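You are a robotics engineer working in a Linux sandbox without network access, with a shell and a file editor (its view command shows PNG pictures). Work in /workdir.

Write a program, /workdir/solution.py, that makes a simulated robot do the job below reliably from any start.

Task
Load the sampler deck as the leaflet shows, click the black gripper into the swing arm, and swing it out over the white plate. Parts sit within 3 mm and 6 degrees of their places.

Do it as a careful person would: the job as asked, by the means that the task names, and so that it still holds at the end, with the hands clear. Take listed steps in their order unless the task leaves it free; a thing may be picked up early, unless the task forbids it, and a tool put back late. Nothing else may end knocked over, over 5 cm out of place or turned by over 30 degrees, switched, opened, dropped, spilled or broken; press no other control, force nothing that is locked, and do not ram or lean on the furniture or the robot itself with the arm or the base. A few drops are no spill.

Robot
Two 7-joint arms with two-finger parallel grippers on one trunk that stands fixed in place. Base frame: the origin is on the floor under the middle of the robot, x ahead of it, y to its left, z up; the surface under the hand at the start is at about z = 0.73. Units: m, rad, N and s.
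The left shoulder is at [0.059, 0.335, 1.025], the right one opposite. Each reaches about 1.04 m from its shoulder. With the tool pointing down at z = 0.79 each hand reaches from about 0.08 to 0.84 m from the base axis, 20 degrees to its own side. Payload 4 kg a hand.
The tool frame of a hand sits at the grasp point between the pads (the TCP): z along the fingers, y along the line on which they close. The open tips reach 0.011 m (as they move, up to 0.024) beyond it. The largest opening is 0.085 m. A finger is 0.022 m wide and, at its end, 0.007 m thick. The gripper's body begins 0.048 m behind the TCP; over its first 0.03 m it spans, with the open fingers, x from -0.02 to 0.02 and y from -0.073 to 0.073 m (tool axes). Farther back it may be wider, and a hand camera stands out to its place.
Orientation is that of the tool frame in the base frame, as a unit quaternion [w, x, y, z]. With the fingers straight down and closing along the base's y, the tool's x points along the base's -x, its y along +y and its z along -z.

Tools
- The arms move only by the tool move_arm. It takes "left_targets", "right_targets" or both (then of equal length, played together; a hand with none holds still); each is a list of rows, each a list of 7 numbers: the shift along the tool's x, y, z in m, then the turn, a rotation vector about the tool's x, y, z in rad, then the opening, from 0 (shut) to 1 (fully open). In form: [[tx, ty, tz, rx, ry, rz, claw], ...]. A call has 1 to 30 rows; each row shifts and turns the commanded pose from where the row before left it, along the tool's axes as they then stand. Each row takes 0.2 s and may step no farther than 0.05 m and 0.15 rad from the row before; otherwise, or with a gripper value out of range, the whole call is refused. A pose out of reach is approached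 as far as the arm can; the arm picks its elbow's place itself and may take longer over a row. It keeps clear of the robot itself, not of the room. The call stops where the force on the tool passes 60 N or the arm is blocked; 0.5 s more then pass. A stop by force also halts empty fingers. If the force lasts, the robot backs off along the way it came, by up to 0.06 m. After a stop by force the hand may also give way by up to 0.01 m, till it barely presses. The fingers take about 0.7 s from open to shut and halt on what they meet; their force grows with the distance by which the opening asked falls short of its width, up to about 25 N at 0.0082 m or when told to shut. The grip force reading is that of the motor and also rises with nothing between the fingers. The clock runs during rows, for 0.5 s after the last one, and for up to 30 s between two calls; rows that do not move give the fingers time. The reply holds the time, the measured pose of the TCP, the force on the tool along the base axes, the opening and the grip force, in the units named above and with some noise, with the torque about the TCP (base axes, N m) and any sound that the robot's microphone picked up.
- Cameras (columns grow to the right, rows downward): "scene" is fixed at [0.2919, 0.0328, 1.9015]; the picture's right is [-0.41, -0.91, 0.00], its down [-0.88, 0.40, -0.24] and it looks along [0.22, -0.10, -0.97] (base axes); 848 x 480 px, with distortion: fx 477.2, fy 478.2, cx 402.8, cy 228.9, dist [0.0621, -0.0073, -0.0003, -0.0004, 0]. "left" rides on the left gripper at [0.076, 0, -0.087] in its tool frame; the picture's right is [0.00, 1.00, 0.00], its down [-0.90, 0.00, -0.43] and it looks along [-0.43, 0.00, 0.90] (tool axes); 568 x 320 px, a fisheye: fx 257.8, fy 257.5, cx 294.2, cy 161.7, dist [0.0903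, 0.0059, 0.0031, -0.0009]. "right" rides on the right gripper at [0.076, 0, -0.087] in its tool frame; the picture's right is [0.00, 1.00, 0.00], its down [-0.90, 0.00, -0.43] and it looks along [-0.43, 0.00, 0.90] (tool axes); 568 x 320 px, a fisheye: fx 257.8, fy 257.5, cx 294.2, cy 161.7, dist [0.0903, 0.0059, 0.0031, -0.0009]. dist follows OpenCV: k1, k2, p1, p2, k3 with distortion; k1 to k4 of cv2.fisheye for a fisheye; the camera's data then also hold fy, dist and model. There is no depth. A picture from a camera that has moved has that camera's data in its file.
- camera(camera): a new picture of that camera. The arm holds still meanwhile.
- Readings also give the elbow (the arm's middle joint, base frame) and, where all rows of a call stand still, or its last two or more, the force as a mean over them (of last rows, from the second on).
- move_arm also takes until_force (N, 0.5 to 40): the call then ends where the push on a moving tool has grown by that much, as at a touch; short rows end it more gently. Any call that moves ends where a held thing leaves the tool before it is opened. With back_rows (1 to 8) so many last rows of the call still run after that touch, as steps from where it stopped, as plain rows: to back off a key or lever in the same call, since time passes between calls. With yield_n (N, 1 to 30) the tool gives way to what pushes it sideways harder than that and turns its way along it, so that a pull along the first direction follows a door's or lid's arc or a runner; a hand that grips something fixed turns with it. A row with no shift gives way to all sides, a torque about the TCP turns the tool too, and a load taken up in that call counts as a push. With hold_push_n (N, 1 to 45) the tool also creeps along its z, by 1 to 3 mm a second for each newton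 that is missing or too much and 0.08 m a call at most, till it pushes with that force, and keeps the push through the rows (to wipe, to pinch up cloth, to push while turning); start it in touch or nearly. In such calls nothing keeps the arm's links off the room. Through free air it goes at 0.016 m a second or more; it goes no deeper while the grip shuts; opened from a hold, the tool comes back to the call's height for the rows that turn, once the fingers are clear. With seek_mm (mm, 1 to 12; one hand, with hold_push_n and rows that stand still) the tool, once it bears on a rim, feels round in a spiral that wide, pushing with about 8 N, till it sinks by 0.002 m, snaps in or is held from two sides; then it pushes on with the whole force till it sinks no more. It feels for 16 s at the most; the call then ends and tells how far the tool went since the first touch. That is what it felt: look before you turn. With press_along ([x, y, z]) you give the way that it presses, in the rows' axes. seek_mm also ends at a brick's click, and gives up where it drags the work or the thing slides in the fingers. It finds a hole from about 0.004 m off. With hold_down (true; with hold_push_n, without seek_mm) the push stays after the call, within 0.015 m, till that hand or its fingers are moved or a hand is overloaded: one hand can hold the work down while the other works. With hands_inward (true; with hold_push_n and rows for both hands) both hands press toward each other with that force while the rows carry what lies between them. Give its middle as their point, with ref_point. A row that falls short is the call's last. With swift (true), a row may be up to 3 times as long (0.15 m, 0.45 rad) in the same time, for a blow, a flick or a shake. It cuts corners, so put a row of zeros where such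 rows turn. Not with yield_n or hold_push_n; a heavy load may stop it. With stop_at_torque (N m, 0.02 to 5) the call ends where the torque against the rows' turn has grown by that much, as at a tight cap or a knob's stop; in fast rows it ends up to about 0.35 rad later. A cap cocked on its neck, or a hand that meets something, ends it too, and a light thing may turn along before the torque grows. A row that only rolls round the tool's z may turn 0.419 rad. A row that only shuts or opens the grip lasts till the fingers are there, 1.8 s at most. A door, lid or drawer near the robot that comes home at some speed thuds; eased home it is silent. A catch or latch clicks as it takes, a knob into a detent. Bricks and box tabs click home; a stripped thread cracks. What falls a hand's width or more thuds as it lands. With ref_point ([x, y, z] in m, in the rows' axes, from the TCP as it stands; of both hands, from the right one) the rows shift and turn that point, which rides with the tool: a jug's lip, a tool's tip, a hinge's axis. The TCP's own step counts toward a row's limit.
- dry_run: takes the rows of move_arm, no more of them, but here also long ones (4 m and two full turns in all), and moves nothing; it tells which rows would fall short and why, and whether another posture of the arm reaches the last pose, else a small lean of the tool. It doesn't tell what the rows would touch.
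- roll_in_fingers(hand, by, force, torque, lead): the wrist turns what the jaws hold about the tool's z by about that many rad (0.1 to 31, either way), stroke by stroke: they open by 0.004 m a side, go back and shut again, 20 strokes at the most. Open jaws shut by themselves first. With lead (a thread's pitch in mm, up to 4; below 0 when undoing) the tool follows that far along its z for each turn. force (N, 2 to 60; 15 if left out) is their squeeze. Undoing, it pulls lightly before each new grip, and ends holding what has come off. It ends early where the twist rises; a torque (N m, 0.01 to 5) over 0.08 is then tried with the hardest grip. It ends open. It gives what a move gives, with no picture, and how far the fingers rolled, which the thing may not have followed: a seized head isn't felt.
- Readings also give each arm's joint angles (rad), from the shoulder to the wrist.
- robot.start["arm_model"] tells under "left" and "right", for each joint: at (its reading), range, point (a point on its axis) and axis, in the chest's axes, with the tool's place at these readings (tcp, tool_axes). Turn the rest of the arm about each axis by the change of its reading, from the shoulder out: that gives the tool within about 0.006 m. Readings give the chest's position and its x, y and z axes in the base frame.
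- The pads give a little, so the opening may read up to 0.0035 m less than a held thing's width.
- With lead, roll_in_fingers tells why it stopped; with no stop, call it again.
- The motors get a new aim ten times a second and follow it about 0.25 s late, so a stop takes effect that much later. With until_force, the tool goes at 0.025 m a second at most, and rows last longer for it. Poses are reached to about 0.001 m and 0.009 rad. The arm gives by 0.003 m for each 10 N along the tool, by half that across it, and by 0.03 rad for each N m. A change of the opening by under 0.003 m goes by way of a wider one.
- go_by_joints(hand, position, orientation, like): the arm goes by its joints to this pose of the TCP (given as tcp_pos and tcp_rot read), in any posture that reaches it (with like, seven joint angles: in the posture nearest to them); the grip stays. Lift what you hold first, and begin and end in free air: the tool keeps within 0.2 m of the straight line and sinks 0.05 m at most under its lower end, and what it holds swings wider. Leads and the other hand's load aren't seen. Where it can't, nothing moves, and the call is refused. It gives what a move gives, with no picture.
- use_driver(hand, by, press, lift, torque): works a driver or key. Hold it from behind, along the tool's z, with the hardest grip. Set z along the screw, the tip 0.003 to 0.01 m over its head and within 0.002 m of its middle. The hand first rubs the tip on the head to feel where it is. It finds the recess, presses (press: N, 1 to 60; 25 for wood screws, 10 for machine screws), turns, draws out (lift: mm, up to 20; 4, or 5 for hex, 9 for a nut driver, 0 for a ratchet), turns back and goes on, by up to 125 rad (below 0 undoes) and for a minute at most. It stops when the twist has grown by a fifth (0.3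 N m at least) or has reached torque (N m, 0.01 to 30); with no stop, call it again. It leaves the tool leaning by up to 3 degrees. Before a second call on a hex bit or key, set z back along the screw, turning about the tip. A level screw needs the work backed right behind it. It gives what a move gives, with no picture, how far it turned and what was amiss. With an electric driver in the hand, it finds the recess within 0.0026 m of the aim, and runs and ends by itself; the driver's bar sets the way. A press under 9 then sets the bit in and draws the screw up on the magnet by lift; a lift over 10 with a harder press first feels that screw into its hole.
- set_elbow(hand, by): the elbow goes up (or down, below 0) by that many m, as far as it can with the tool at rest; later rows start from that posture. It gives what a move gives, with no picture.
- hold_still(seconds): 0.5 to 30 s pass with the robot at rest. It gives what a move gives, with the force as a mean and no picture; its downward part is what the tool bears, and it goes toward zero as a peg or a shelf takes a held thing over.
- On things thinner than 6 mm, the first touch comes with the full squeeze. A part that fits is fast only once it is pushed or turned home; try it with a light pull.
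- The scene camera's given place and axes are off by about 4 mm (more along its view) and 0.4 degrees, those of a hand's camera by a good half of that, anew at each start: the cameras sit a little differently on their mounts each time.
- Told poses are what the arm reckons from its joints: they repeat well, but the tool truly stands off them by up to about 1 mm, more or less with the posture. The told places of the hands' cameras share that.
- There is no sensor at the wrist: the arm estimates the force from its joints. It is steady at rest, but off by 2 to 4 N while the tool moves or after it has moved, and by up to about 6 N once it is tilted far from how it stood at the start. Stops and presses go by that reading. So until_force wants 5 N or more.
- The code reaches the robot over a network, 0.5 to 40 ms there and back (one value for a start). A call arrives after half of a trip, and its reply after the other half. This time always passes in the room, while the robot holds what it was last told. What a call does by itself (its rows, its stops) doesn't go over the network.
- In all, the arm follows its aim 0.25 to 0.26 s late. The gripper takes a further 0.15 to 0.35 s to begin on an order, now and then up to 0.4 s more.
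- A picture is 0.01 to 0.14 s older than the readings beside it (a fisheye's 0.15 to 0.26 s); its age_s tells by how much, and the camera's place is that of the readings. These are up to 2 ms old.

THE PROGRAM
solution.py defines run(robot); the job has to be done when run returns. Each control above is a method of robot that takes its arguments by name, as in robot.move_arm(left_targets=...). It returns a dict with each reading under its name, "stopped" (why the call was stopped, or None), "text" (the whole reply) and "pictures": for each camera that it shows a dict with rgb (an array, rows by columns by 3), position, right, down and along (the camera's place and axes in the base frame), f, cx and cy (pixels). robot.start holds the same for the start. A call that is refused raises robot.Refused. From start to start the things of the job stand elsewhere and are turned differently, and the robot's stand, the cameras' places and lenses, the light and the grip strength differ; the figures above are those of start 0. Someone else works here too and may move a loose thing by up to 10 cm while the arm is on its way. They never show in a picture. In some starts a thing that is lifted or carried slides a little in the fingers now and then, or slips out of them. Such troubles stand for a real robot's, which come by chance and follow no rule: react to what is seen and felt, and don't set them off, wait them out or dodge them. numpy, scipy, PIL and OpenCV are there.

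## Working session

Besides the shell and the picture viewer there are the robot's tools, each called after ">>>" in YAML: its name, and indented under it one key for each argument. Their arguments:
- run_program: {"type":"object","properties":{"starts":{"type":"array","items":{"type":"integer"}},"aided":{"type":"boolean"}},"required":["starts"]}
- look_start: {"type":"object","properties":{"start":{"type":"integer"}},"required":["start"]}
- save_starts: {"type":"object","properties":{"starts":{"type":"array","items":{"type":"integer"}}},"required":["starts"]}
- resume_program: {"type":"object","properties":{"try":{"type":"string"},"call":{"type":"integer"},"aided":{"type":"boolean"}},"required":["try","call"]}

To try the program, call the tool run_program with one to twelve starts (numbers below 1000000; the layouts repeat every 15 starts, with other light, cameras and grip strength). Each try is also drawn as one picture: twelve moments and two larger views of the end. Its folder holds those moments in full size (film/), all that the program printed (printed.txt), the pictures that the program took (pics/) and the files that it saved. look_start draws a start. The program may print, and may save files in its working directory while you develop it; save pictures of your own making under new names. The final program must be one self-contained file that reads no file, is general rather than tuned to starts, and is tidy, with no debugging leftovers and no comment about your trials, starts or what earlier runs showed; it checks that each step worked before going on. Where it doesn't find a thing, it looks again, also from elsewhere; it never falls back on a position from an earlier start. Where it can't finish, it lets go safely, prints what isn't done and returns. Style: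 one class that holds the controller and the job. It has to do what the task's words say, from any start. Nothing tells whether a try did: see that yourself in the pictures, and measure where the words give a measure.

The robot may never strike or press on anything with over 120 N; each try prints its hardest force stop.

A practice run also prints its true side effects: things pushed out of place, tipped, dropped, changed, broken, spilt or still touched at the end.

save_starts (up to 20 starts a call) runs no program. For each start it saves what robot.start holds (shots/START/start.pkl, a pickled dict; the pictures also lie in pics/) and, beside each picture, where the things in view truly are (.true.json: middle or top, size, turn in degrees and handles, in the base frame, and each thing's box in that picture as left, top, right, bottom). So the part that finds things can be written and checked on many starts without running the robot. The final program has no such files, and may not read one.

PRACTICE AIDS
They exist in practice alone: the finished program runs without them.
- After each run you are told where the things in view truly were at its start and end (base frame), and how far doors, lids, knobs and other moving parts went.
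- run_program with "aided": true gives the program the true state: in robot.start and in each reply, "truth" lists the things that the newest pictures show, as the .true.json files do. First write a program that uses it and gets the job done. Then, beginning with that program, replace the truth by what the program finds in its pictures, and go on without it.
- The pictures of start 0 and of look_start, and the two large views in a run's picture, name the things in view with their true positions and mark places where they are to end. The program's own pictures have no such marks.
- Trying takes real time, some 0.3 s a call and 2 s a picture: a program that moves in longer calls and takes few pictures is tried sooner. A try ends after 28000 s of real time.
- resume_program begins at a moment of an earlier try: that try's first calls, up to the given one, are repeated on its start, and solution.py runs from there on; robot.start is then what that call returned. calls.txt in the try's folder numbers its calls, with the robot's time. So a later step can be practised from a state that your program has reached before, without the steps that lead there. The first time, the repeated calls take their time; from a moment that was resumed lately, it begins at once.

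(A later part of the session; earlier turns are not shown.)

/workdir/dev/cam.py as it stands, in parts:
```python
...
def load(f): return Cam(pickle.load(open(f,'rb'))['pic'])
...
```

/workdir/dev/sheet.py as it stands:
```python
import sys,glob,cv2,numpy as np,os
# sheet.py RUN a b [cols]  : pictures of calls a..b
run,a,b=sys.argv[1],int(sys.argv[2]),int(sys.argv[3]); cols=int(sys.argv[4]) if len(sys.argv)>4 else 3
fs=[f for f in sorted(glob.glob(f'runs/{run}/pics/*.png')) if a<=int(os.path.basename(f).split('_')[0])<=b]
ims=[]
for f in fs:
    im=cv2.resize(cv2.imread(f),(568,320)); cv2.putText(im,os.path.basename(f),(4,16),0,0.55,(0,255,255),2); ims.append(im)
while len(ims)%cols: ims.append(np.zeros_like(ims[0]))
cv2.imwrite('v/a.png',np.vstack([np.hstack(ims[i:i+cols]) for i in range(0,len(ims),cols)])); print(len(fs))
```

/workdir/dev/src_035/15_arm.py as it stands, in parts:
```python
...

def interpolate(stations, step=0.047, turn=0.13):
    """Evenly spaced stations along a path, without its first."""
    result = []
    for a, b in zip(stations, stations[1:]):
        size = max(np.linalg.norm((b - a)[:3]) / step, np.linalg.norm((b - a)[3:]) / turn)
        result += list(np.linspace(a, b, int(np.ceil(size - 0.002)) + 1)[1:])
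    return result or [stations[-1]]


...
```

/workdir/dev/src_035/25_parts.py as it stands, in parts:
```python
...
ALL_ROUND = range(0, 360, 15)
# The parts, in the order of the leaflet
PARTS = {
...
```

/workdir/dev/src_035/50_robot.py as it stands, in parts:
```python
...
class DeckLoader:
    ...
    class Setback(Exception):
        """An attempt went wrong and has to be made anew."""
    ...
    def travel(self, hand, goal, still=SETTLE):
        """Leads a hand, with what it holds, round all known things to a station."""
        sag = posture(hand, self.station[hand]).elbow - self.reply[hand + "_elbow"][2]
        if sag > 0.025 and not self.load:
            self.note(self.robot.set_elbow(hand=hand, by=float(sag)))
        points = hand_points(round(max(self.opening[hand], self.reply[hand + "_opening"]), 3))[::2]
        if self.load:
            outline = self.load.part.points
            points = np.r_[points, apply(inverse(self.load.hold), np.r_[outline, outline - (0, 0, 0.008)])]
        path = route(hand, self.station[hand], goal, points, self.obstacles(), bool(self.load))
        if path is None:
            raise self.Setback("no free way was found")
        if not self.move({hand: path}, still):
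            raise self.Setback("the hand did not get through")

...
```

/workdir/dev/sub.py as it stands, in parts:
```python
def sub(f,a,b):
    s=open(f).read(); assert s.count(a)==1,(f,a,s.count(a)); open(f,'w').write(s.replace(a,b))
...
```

View /workdir/v/a.png

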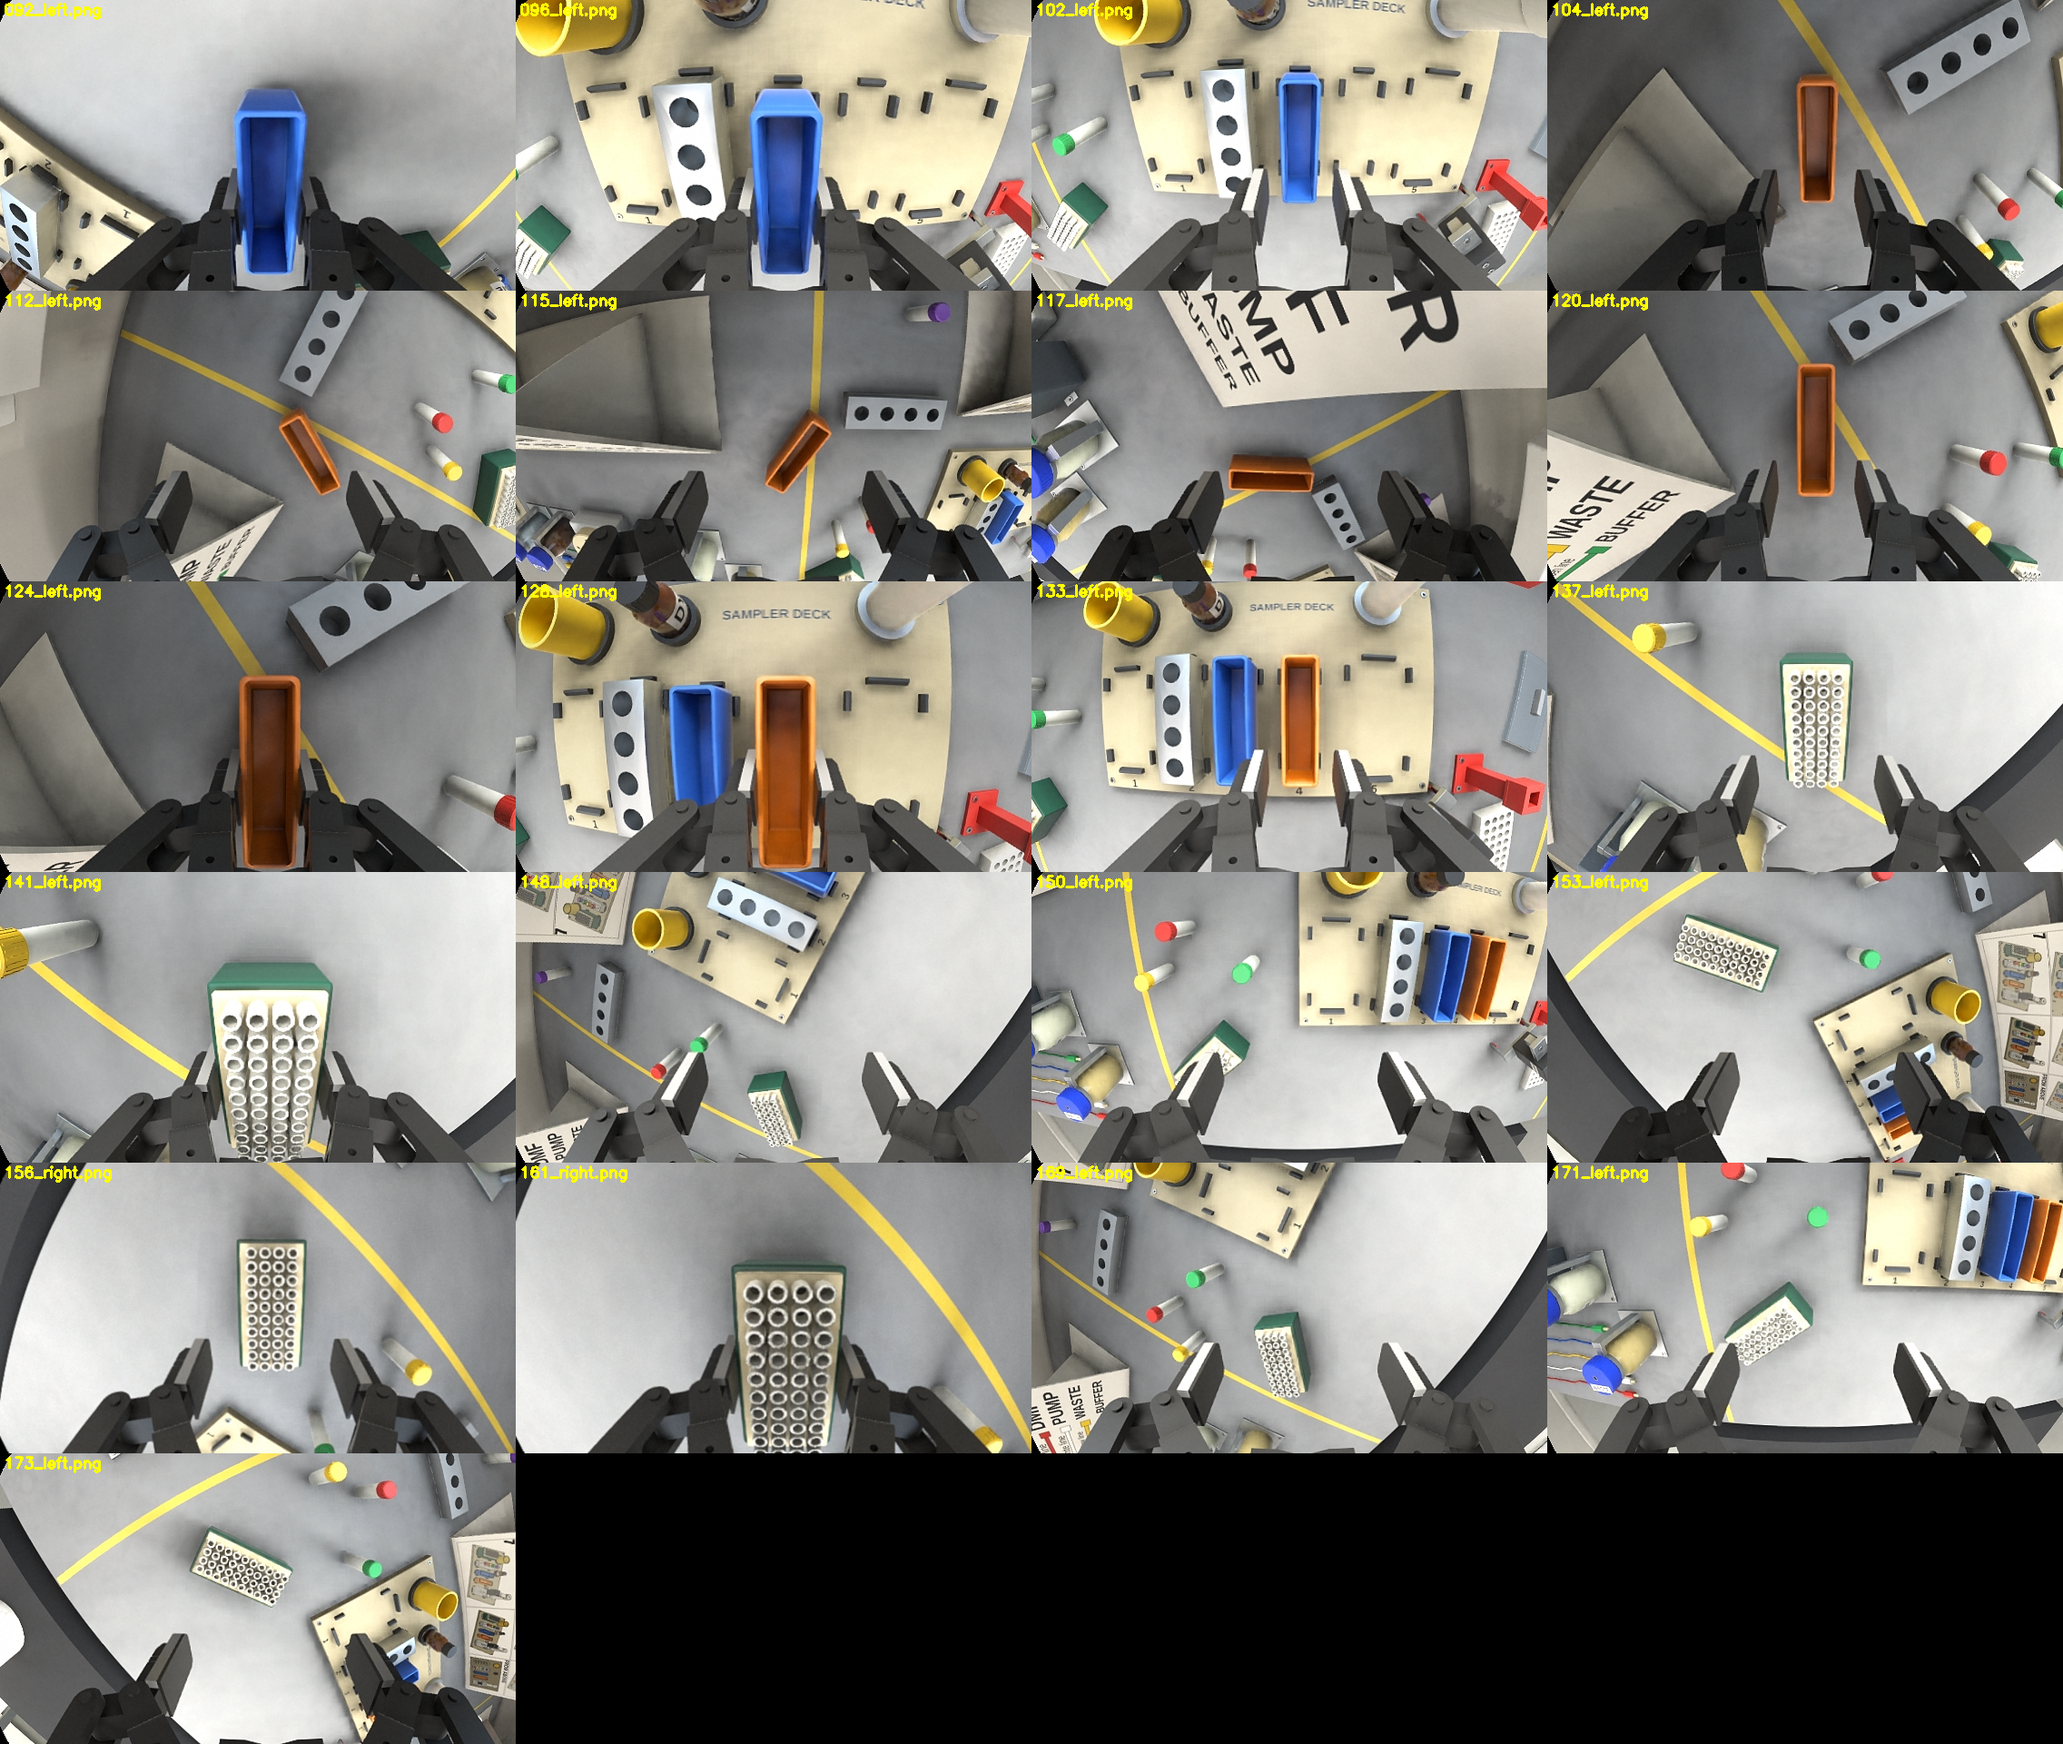

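```bash
cd /workdir && cat > solution.py <<'EOF'
def run(robot):
    print(robot.start.get("stopped"))
    print(robot.start["text"][:900])
EOF
```

```text
(no output)
```

>>> resume_program:
  try: "035_start103"
  call: 119

```text
start 103: the program ran to its end; ended at 214 s after 0 calls; force stops 0; side effects: none; picture: runs/037_start103/film.png
truly, at the start (base frame, m): tip rack middle [0.417, 0.267, 0.757], turned -141.0 degrees; tube block middle [0.373, -0.079, 0.745], turned -36.0 degrees; blue trough middle [0.392, 0.14, 0.751], turned 125.0 degrees; orange trough middle [0.742, 0.365, 0.751], turned 57.0 degrees; assay plate middle [0.387, -0.344, 0.739], turned 100.0 degrees; plate cover middle [0.568, -0.385, 0.741], turned -107.0 degrees; dye vial middle [0.552, -0.294, 0.761], turned -40.0 degrees; waste cup middle [0.835, -0.378, 0.757], turned -91.0 degrees; red cryo tube middle [0.594, 0.242, 0.762], turned 149.0 degrees; yellow cryo tube middle [0.545, 0.279, 0.762], turned 96.0 degrees; green cryo tube middle [0.55, 0.169, 0.762], turned 162.0 degrees; purple cryo tube middle [0.856, 0.217, 0.762], turned -124.0 degrees; plate gripper middle [0.46, -0.211, 0.782], turned 49.0 degrees; swing arm middle [0.655, -0.2, 0.849], turned to 0.0 degrees (shut 0.0, open 90.0); cryo tube stand middle [0.74, 0.225, 0.742], turned -90.0 degrees
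truly, at the end (base frame, m): tip rack middle [0.423, 0.235, 0.757], turned -138.0 degrees; tube block middle [0.545, 0.006, 0.757], turned -90.0 degrees; blue trough middle [0.545, -0.05, 0.763], turned -90.0 degrees; orange trough middle [0.545, -0.102, 0.763], turned 90.0 degrees; assay plate middle [0.387, -0.344, 0.739], turned 100.0 degrees; plate cover middle [0.568, -0.385, 0.741], turned -107.0 degrees; dye vial middle [0.647, -0.02, 0.773], turned 25.0 degrees; waste cup middle [0.647, 0.065, 0.77], turned -92.0 degrees; red cryo tube middle [0.594, 0.242, 0.762], turned 149.0 degrees; yellow cryo tube middle [0.545, 0.279, 0.762], turned 96.0 degrees; green cryo tube middle [0.55, 0.169, 0.762], turned 162.0 degrees; purple cryo tube middle [0.856, 0.217, 0.762], turned -124.0 degrees; plate gripper middle [0.46, -0.211, 0.782], turned 49.0 degrees; roller middle [0.495, -0.543, 0.742], turned -90.0 degrees; roller middle [0.495, -0.585, 0.742], turned -90.0 degrees; roller middle [0.495, -0.501, 0.742], turned -90.0 degrees
truly, parts that move: swing arm turns from 0 (shut) to 90 (open) degrees: 0 at the start, 0 to 0 on the way, 0 at the end
stopped in row 8 (left hand): the held thing left the tool; the commanded pose is now the measured one
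time_s: 214.4
left_tcp_pos: [0.4744, 0.1137, 0.8114]
left_tcp_rot: [-0.001, 0.991, -0.135, 0.002]
left_wrist_force: [0.2, 0.3, 1.3]
left_moment: [-0.22, 0.17, 0.04]
left_opening: 0.0
left_grip_force: 24.3
left_joint angles: [0.646, 0.668, 0.25, 1.763, -0.223, 0.735, -0.012]
left_elbow: [0.2721, 0.1769, 1.3539]
right_tcp_pos: [0.4115, -0.5588, 1.0012]
right_tcp_rot: [0.003, 1.0, 0.002, 0.0]
right_wrist_force: [0.9, 1.7, -0.1]
right_moment: [-0.28, 0.09, -0.11]
right_opening: 0.0504
right_grip_force: 0.0
right_joint angles: [-0.511, 0.304, 0.089, 1.644, -0.024, 1.192, 0.607]
right_elbow: [0.168, -0.3968, 1.426]
left joints allow a turn about the tool's z of: [4.189, -3.84]
chest position: [-0.0001, 0.0003, 1.0249]
chest axes: [[1.0, -0.0001, 0.0001], [0.0001, 1.0, -0.0001], [-0.0001, 0.0001, 1.0]]
stopped in row 8 (left hand): the held thing left the tool; the commanded pose is now the mea
```

>>> resume_program:
  try: "035_start103"
  call: 136

```text
start 103: the program ran to its end; ended at 253 s after 0 calls; force stops 0; side effects: none; picture: runs/038_start103/film.png
truly, at the start (base frame, m): tip rack middle [0.417, 0.267, 0.757], turned -141.0 degrees; tube block middle [0.373, -0.079, 0.745], turned -36.0 degrees; blue trough middle [0.392, 0.14, 0.751], turned 125.0 degrees; orange trough middle [0.742, 0.365, 0.751], turned 57.0 degrees; assay plate middle [0.387, -0.344, 0.739], turned 100.0 degrees; plate cover middle [0.568, -0.385, 0.741], turned -107.0 degrees; dye vial middle [0.552, -0.294, 0.761], turned -40.0 degrees; waste cup middle [0.835, -0.378, 0.757], turned -91.0 degrees; red cryo tube middle [0.594, 0.242, 0.762], turned 149.0 degrees; yellow cryo tube middle [0.545, 0.279, 0.762], turned 96.0 degrees; green cryo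 tube middle [0.55, 0.169, 0.762], turned 162.0 degrees; purple cryo tube middle [0.856, 0.217, 0.762], turned -124.0 degrees; plate gripper middle [0.46, -0.211, 0.782], turned 49.0 degrees; swing arm middle [0.655, -0.2, 0.849], turned to 0.0 degrees (shut 0.0, open 90.0); cryo tube stand middle [0.74, 0.225, 0.742], turned -90.0 degrees
truly, at the end (base frame, m): tip rack middle [0.562, 0.206, 0.757], turned 71.0 degrees; tube block middle [0.545, 0.006, 0.757], turned -90.0 degrees; blue trough middle [0.545, -0.05, 0.763], turned -90.0 degrees; orange trough middle [0.545, -0.102, 0.763], turned 90.0 degrees; assay plate middle [0.387, -0.344, 0.739], turned 100.0 degrees; plate cover middle [0.568, -0.385, 0.741], turned -107.0 degrees; dye vial middle [0.647, -0.02, 0.773], turned 25.0 degrees; waste cup middle [0.647, 0.065, 0.77], turned -92.0 degrees; red cryo tube middle [0.594, 0.242, 0.762], turned 149.0 degrees; yellow cryo tube middle [0.544, 0.279, 0.762], turned 95.0 degrees; green cryo tube middle [0.561, 0.272, 0.739], turned 149.0 degrees; purple cryo tube middle [0.856, 0.217, 0.762], turned -124.0 degrees; plate gripper middle [0.46, -0.211, 0.782], turned 49.0 degrees; blue fitting middle [0.361, 0.518, 0.736], turned 0.0 degrees; cryo tube stand middle [0.74, 0.225, 0.742], turned -90.0 degrees; green fitting middle [0.398, 0.53, 0.736], turned 0.0 degrees
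truly, parts that move: swing arm turns from 0 (shut) to 90 (open) degrees: 0 at the start, 0 to 0 on the way, 0 at the end
None
time_s: 253.0
left_tcp_pos: [0.3632, 0.4885, 0.9865]
left_tcp_rot: [-0.001, 0.991, 0.132, 0.003]
left_wrist_force: [0.8, -0.1, 0.6]
left_mean force: [0.91, -0.11, 0.51]
left_moment: [-0.13, 0.14, 0.07]
left_opening: 0.0852
left_grip_force: 0.1
left_joint angles: [-0.195, 0.143, 0.332, 1.915, -0.052, 1.086, 0.283]
left_elbow: [0.1199, 0.3482, 1.441]
right_tcp_pos: [0.5433, 0.0754, 0.8012]
right_tcp_rot: [-0.004, 0.996, -0.001, 0.085]
right_wrist_force: [0.9, 2.1, -0.6]
right_mean force: [1.08, 1.65, -0.59]
right_moment: [-0.15, 0.22, -0.2]
right_opening: 0.0
right_grip_force: 22.0
right_joint angles: [0.826, 0.906, 0.152, 1.272, -0.016, 0.838, -0.731]
right_elbow: [0.289, -0.0898, 1.284]
right joints allow a turn about the tool's z of: [2.967, -4.363]
chest position: [0.0, 0.0003, 1.0249]
chest axes: [[1.0, 0.0, 0.0], [0.0, 1.0, 0.0], [0.0, 0.0, 1.0]]
```

```bash
cd /workdir && cp dev/final_035.py solution.py && ls runs/035_start101/pics/*.png | xargs -n1 basename | tr '\n' ' ' | cut -c300-900; echo; ls runs/035_start106/pics/*.png | xargs -n1 basename | tr '\n' ' ' | cut -c700-1400; python dev/sheet.py 035_start101 100 140 4; cp v/a.png v/b.png
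```

```text
048_right.png 051_right.png 056_right.png 060_right.png 066_right.png 072_left.png 077_left.png 080_left.png 086_left.png 090_right.png 095_right.png 099_right.png 104_right.png 108_left.png 116_left.png 119_left.png 121_left.png 125_left.png 129_left.png 134_left.png 140_left.png 142_left.png 147_left.png 150_left.png 156_left.png 159_right.png 164_right.png 167_right.png 173_right.png 176_left.png 181_left.png 184_left.png 190_left.png 193_right.png 198_right.png 201_right.png 207_right.png 210_left.png 214_left.png 218_left.png 223_left.png 228_right.png 232_right.png 235_right.png 242_right

eft.png 183_left.png 188_left.png 192_left.png 196_left.png 199_left.png 205_left.png 208_right.png 213_right.png 216_right.png 221_right.png 224_right.png 231_right.png 233_right.png 236_right.png 239_left.png 243_left.png 247_left.png 249_left.png 254_left.png 258_right.png 261_right.png 263_right.png 265_right.png 269_right.png 272_right.png 277_right.png 280_right.png 282_right.png 284_right.png 286_right.png 289_right.png 296_right.png 298_right.png 300_right.png 
9
```

View /workdir/v/b.png

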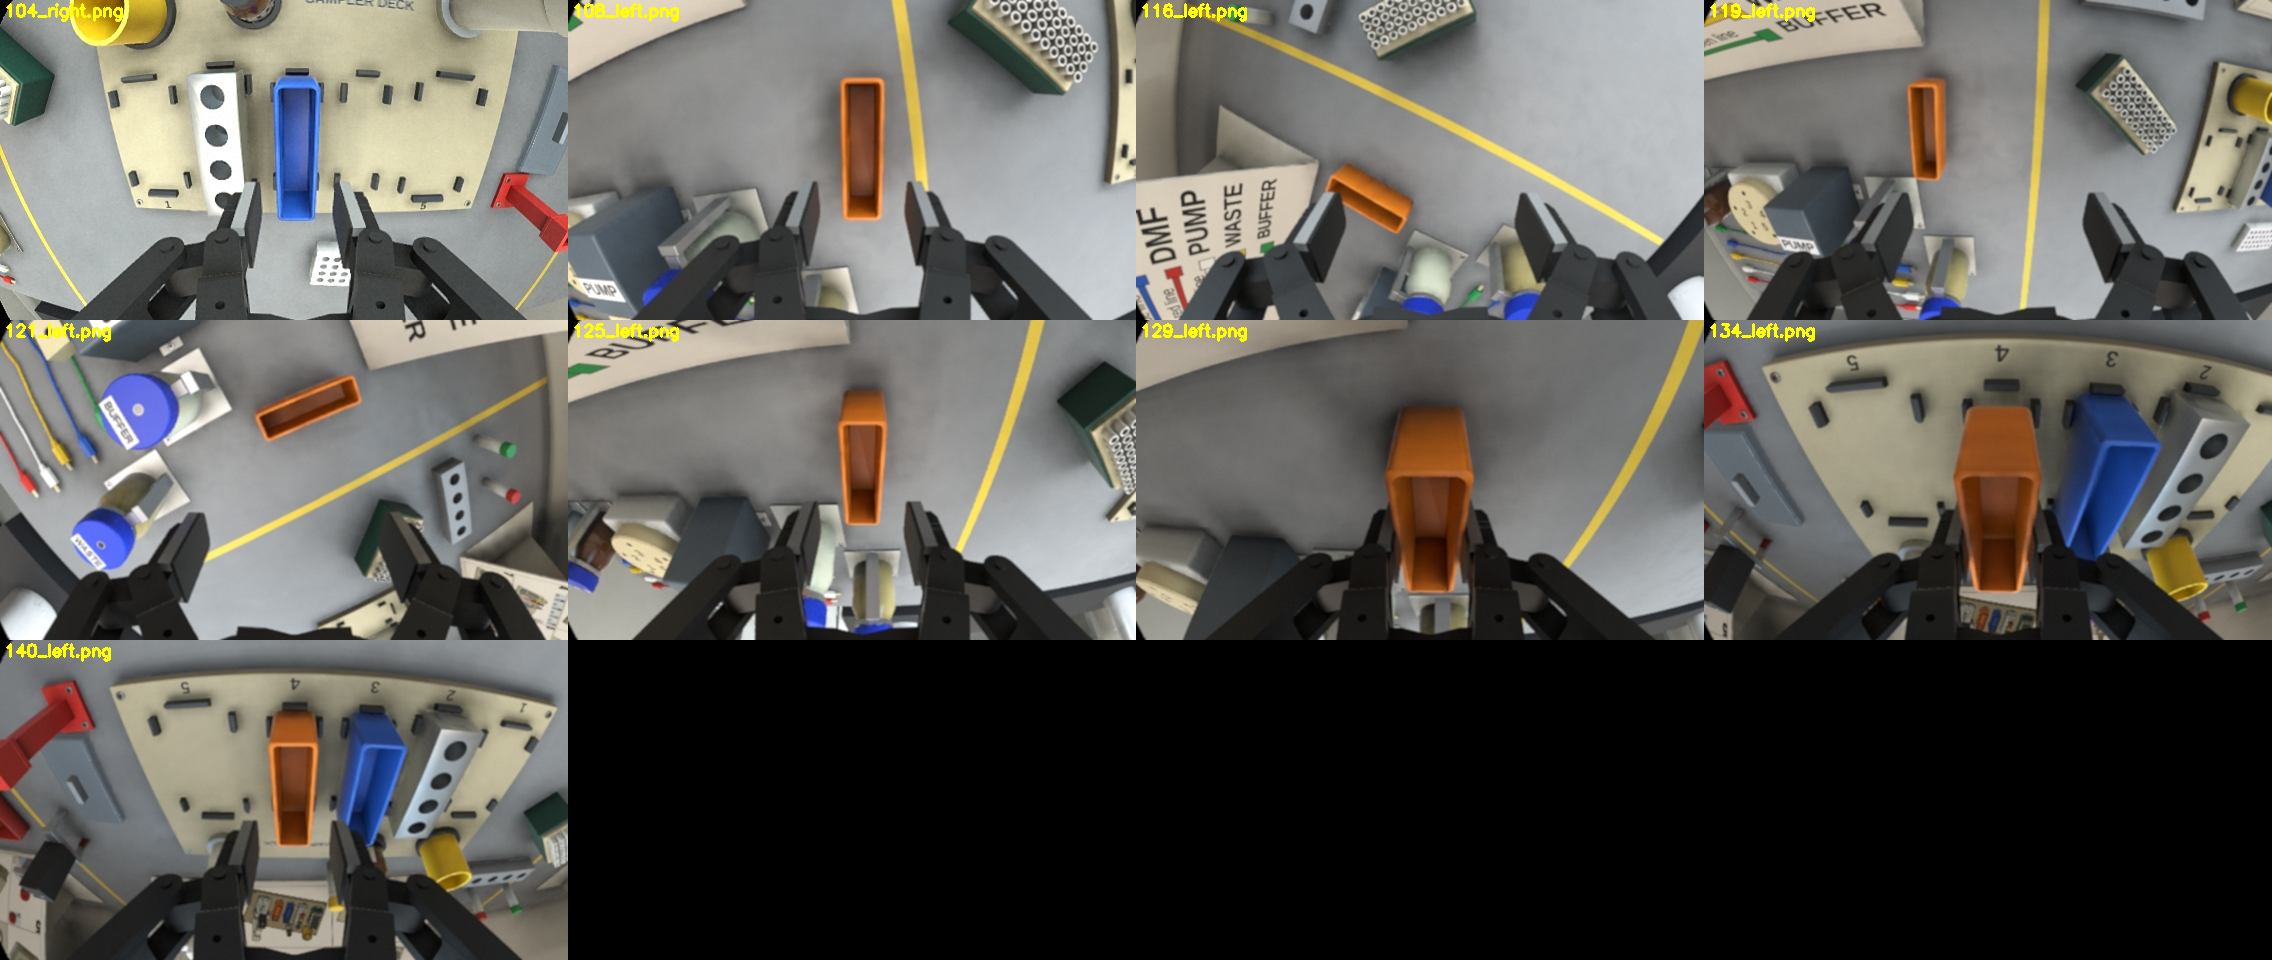

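```bash
cd /workdir && python dev/sheet.py 035_start106 222 256 3; cp v/a.png v/b.png; cat > dev/ends.py <<'EOF'
import sys,glob,cv2,numpy as np,os
# ends.py RUN : one close end picture (second of the last three) for every start of a run
ims=[]
for d in sorted(glob.glob(f'runs/{sys.argv[1]}_start*')):
    f=sorted(glob.glob(d+'/pics/*.png'),key=lambda f:int(os.path.basename(f).split('_')[0]))[-2]
    im=cv2.imread(f)[:290,44:524].copy(); cv2.putText(im,d.split('_')[-1],(4,18),0,0.6,(0,255,255),2); ims.append(im)
while len(ims)%4: ims.append(np.zeros_like(ims[0]))
cv2.imwrite('v/a.png',np.vstack([np.hstack(ims[i:i+4]) for i in range(0,len(ims),4)]))
EOF
python dev/ends.py 035
```

```text
9
```

View /workdir/v/b.png

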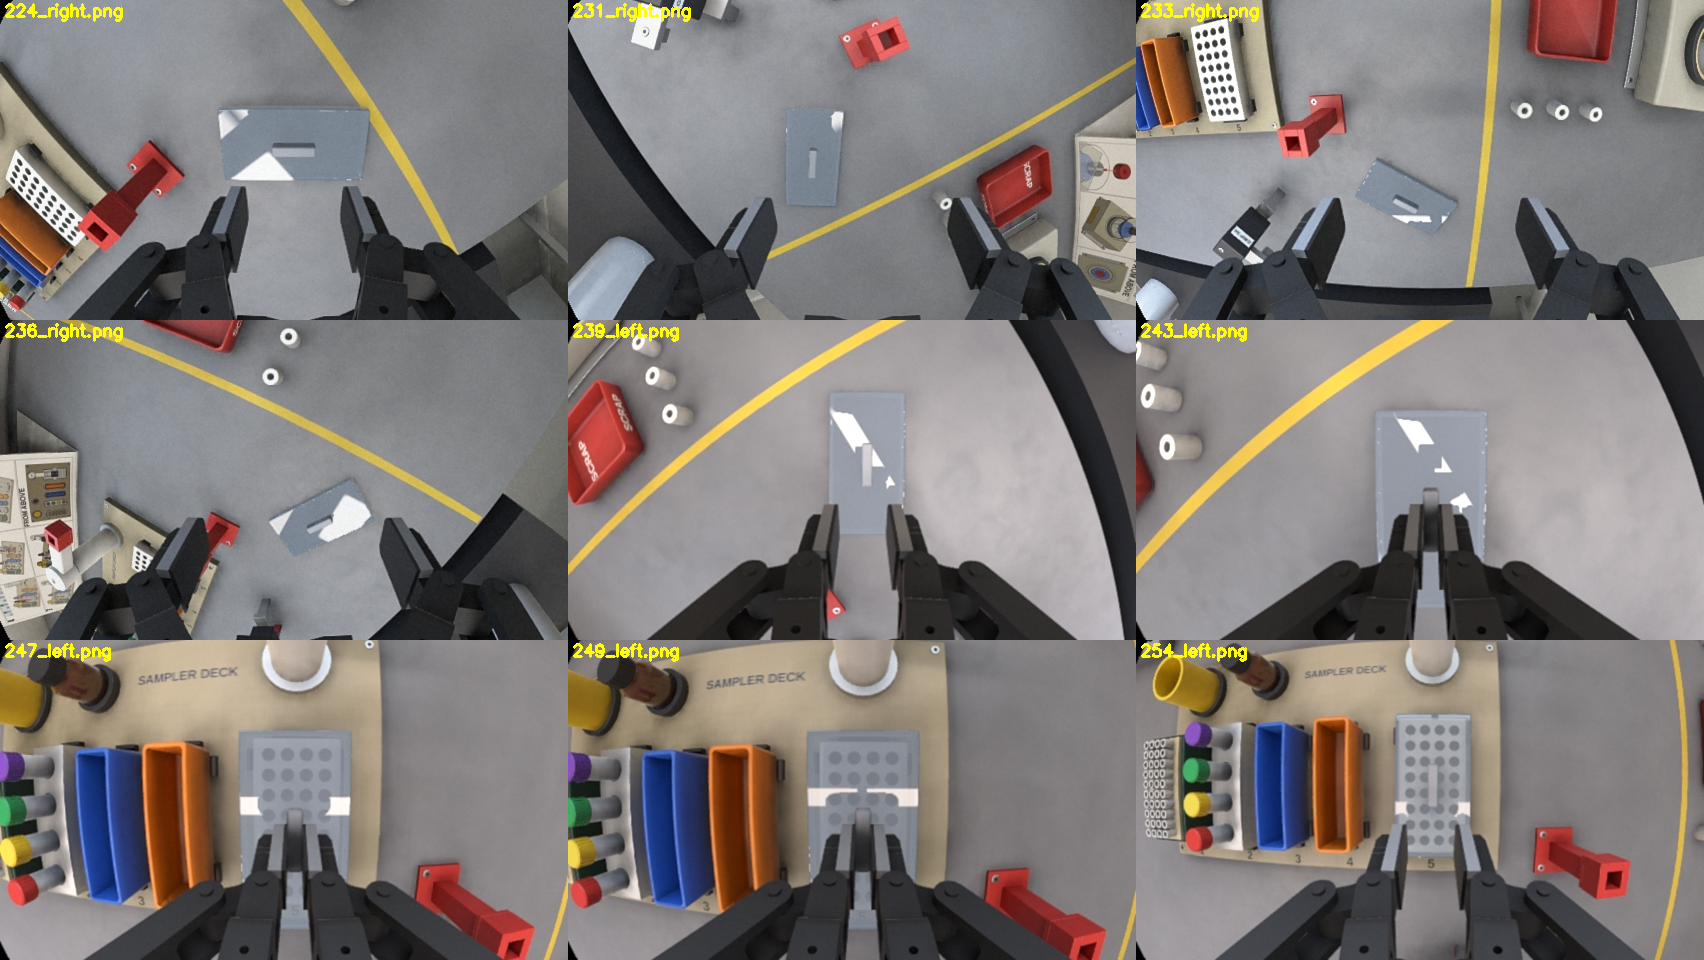

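View /workdir/v/a.png

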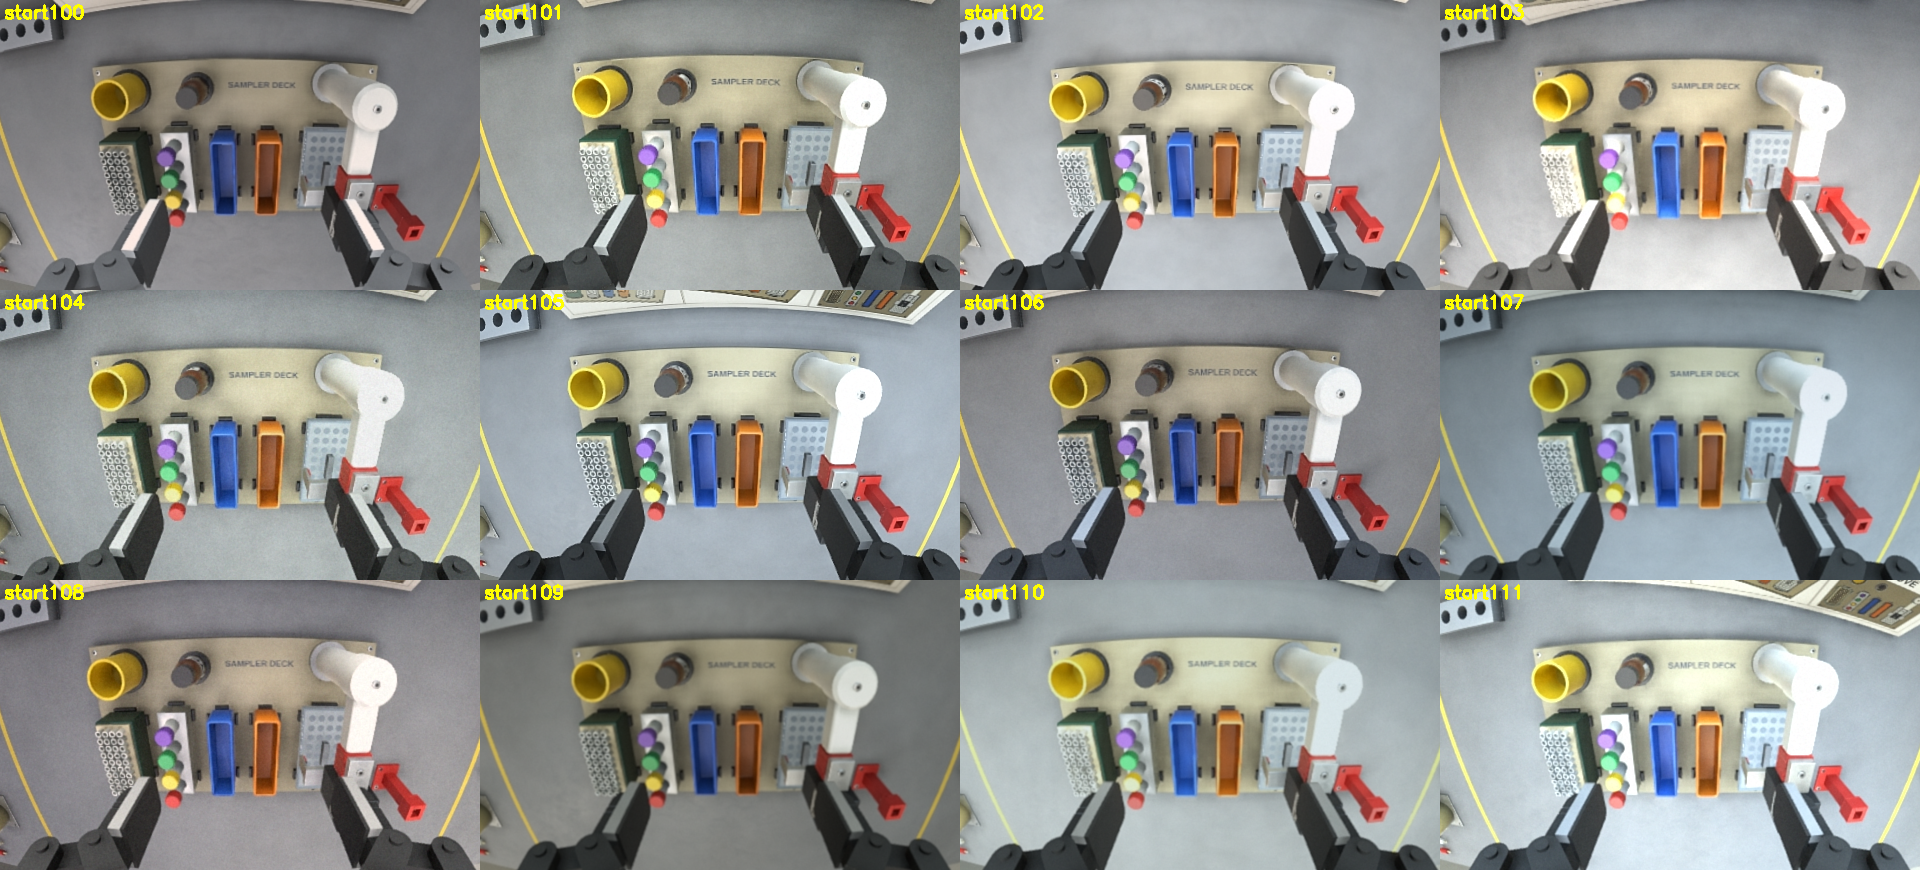

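```bash
cd /workdir && ls v | head -40; ls data set pics | head -40
```

```text
a.png
b.png
c.png
m1.png
m2.png
s0.png
s1.png
data:
0
1
10
11
12
13
14
2
3
4
5
6
7
8
9

pics:

set:
0.pkl
1.pkl
10.pkl
11.pkl
12.pkl
13.pkl
14.pkl
2.pkl
3.pkl
4.pkl
5.pkl
6.pkl
7.pkl
8.pkl
9.pkl
```

```bash
cd /workdir && ls data/0 | head -40; python - <<'EOF'
import glob,cv2,numpy as np
fs=sorted(glob.glob('/workdir/data/0/*'))
print(len(fs))
EOF
ls dev; ls runs | head -20
```

```text
Cl0.pkl
Cl1.pkl
Cl2.pkl
Cl3.pkl
Cr0.pkl
Cr1.pkl
Cr2.pkl
Cr3.pkl
L0.pkl
L1.pkl
L2.pkl
L3.pkl
L4.pkl
L5.pkl
R0.pkl
R1.pkl
R2.pkl
R3.pkl
R4.pkl
R5.pkl
calls.txt
film
film.png
leaf.pkl
pics
printed.txt
solution.py
27
astray.pkl
astray_old.pkl
base.py
both.sh
cam.py
carries.pkl
collect.py
dg.py
drop.py
ends.py
exp.py
final_035.py
fit2.py
fitdeck.py
fitparts.py
held.py
hooks.py
jr.py
lib.py
lint.py
mkastray.py
mkcarry.py
mounts.pkl
ps.py
pv.py
res.py
sheet.py
show.py
sol_014.py
sol_015.py
sol_017.py
sol_018.py
sol_021.py
sol_032.py
src_034
src_035
sub.py
t1.py
t10.py
t11.py
t12.py
t13.py
t13b.py
t14.py
t15.py
t16.py
t17.py
t17b.py
t2.py
t20.py
t21.py
t22.py
t23.py
t24.py
t25.py
t26.py
t27.py
t28.py
t29.py
t3.py
t30.py
t31.py
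t32.py
t33.py
t34.py
t35.py
t36.py
t4.py
t5.py
t6.py
t7.py
t8.py
t9.py
vat.py
zv.py
002_start1
003_start0
004_start0
005_start0
006_start0
006_start10
007_start1
007_start2
007_start3
007_start4
007_start5
007_start6
007_start7
008_start10
008_start11
008_start12
008_start13
008_start14
008_start8
008_start9
```

```bash
cd /workdir && python - <<'EOF'
import pickle,cv2,numpy as np
d=pickle.load(open('data/0/leaf.pkl','rb'))
def find(x):
    if isinstance(x,np.ndarray) and x.ndim==3: yield x
    elif isinstance(x,dict):
        for v in x.values(): yield from find(v)
    elif isinstance(x,(list,tuple)):
        for v in x: yield from find(v)
ims=list(find(d)); print([i.shape for i in ims])
cv2.imwrite('v/a.png',cv2.resize(ims[0][...,::-1],None,fx=3,fy=3,interpolation=cv2.INTER_CUBIC))
EOF
```

```text
[(320, 568, 3)]
```

View /workdir/v/a.png

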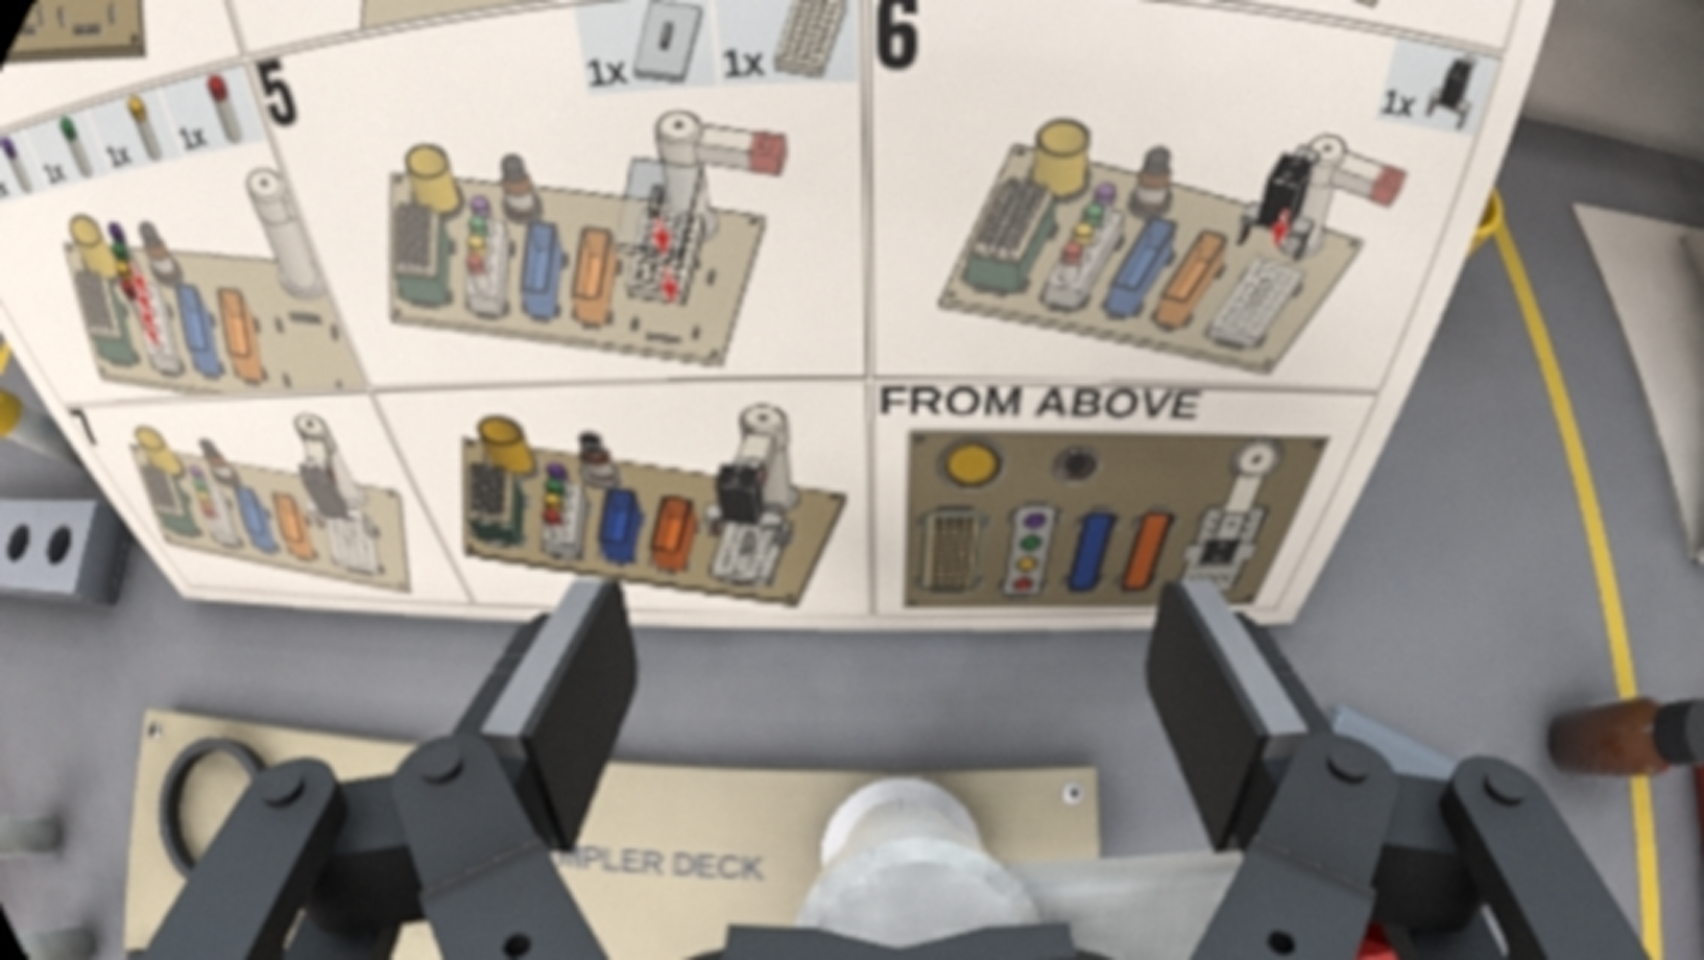

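```bash
cd /workdir && cat > /tmp/chk.py <<'EOF'
g={}; exec(open('/workdir/solution.py').read(),g); import numpy as np
rng=np.random.default_rng(0); worst={}
for top in (38,54,69.5):
    w=0
    for _ in range(4000):
        def st():
            a=rng.uniform(0,6.3); return np.array([.5,0,.9,0,*(np.radians(top)*np.array([np.cos(a),np.sin(a)]))])
        a=st(); b=a+np.r_[0,0,0,rng.normal(size=3)*.3]
        if np.linalg.norm(b[4:])>np.radians(top): continue
        rows=np.array(g['tool_rows']([a,*g['interpolate']([a,b])],0.03)); w=max(w,np.linalg.norm(rows[:,3:6],axis=1).max())
    print(top,round(w,4))
EOF
python /tmp/chk.py; python - <<'EOF'
exec(open('dev/sub.py').read())
sub('src/15_arm.py','step=0.047, turn=0.13','step=0.047, turn=0.12')
sub('src/50_robot.py','raise self.Setback("the hand did not get through")','raise self.Setback(self.reply["stopped"] or "the hand fell short of its goal")')
sub('src/25_parts.py','# The parts, in the order of the leaflet',"# The parts, in the order of the leaflet's steps")
EOF
./final.sh; python /tmp/chk.py; python dev/lint.py | grep -v "^shadow \(turn\|name\)"; awk 'length>120' solution.py
```

```text
38 0.1454
54 0.1516
69.5 0.1557
1850 solution.py
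2a30151541e92853eb5f961962c4ba52  solution.py
38 0.1354
54 0.1404
69.5 0.1452
missing attrs set() unused {'run', '__init__'}
```

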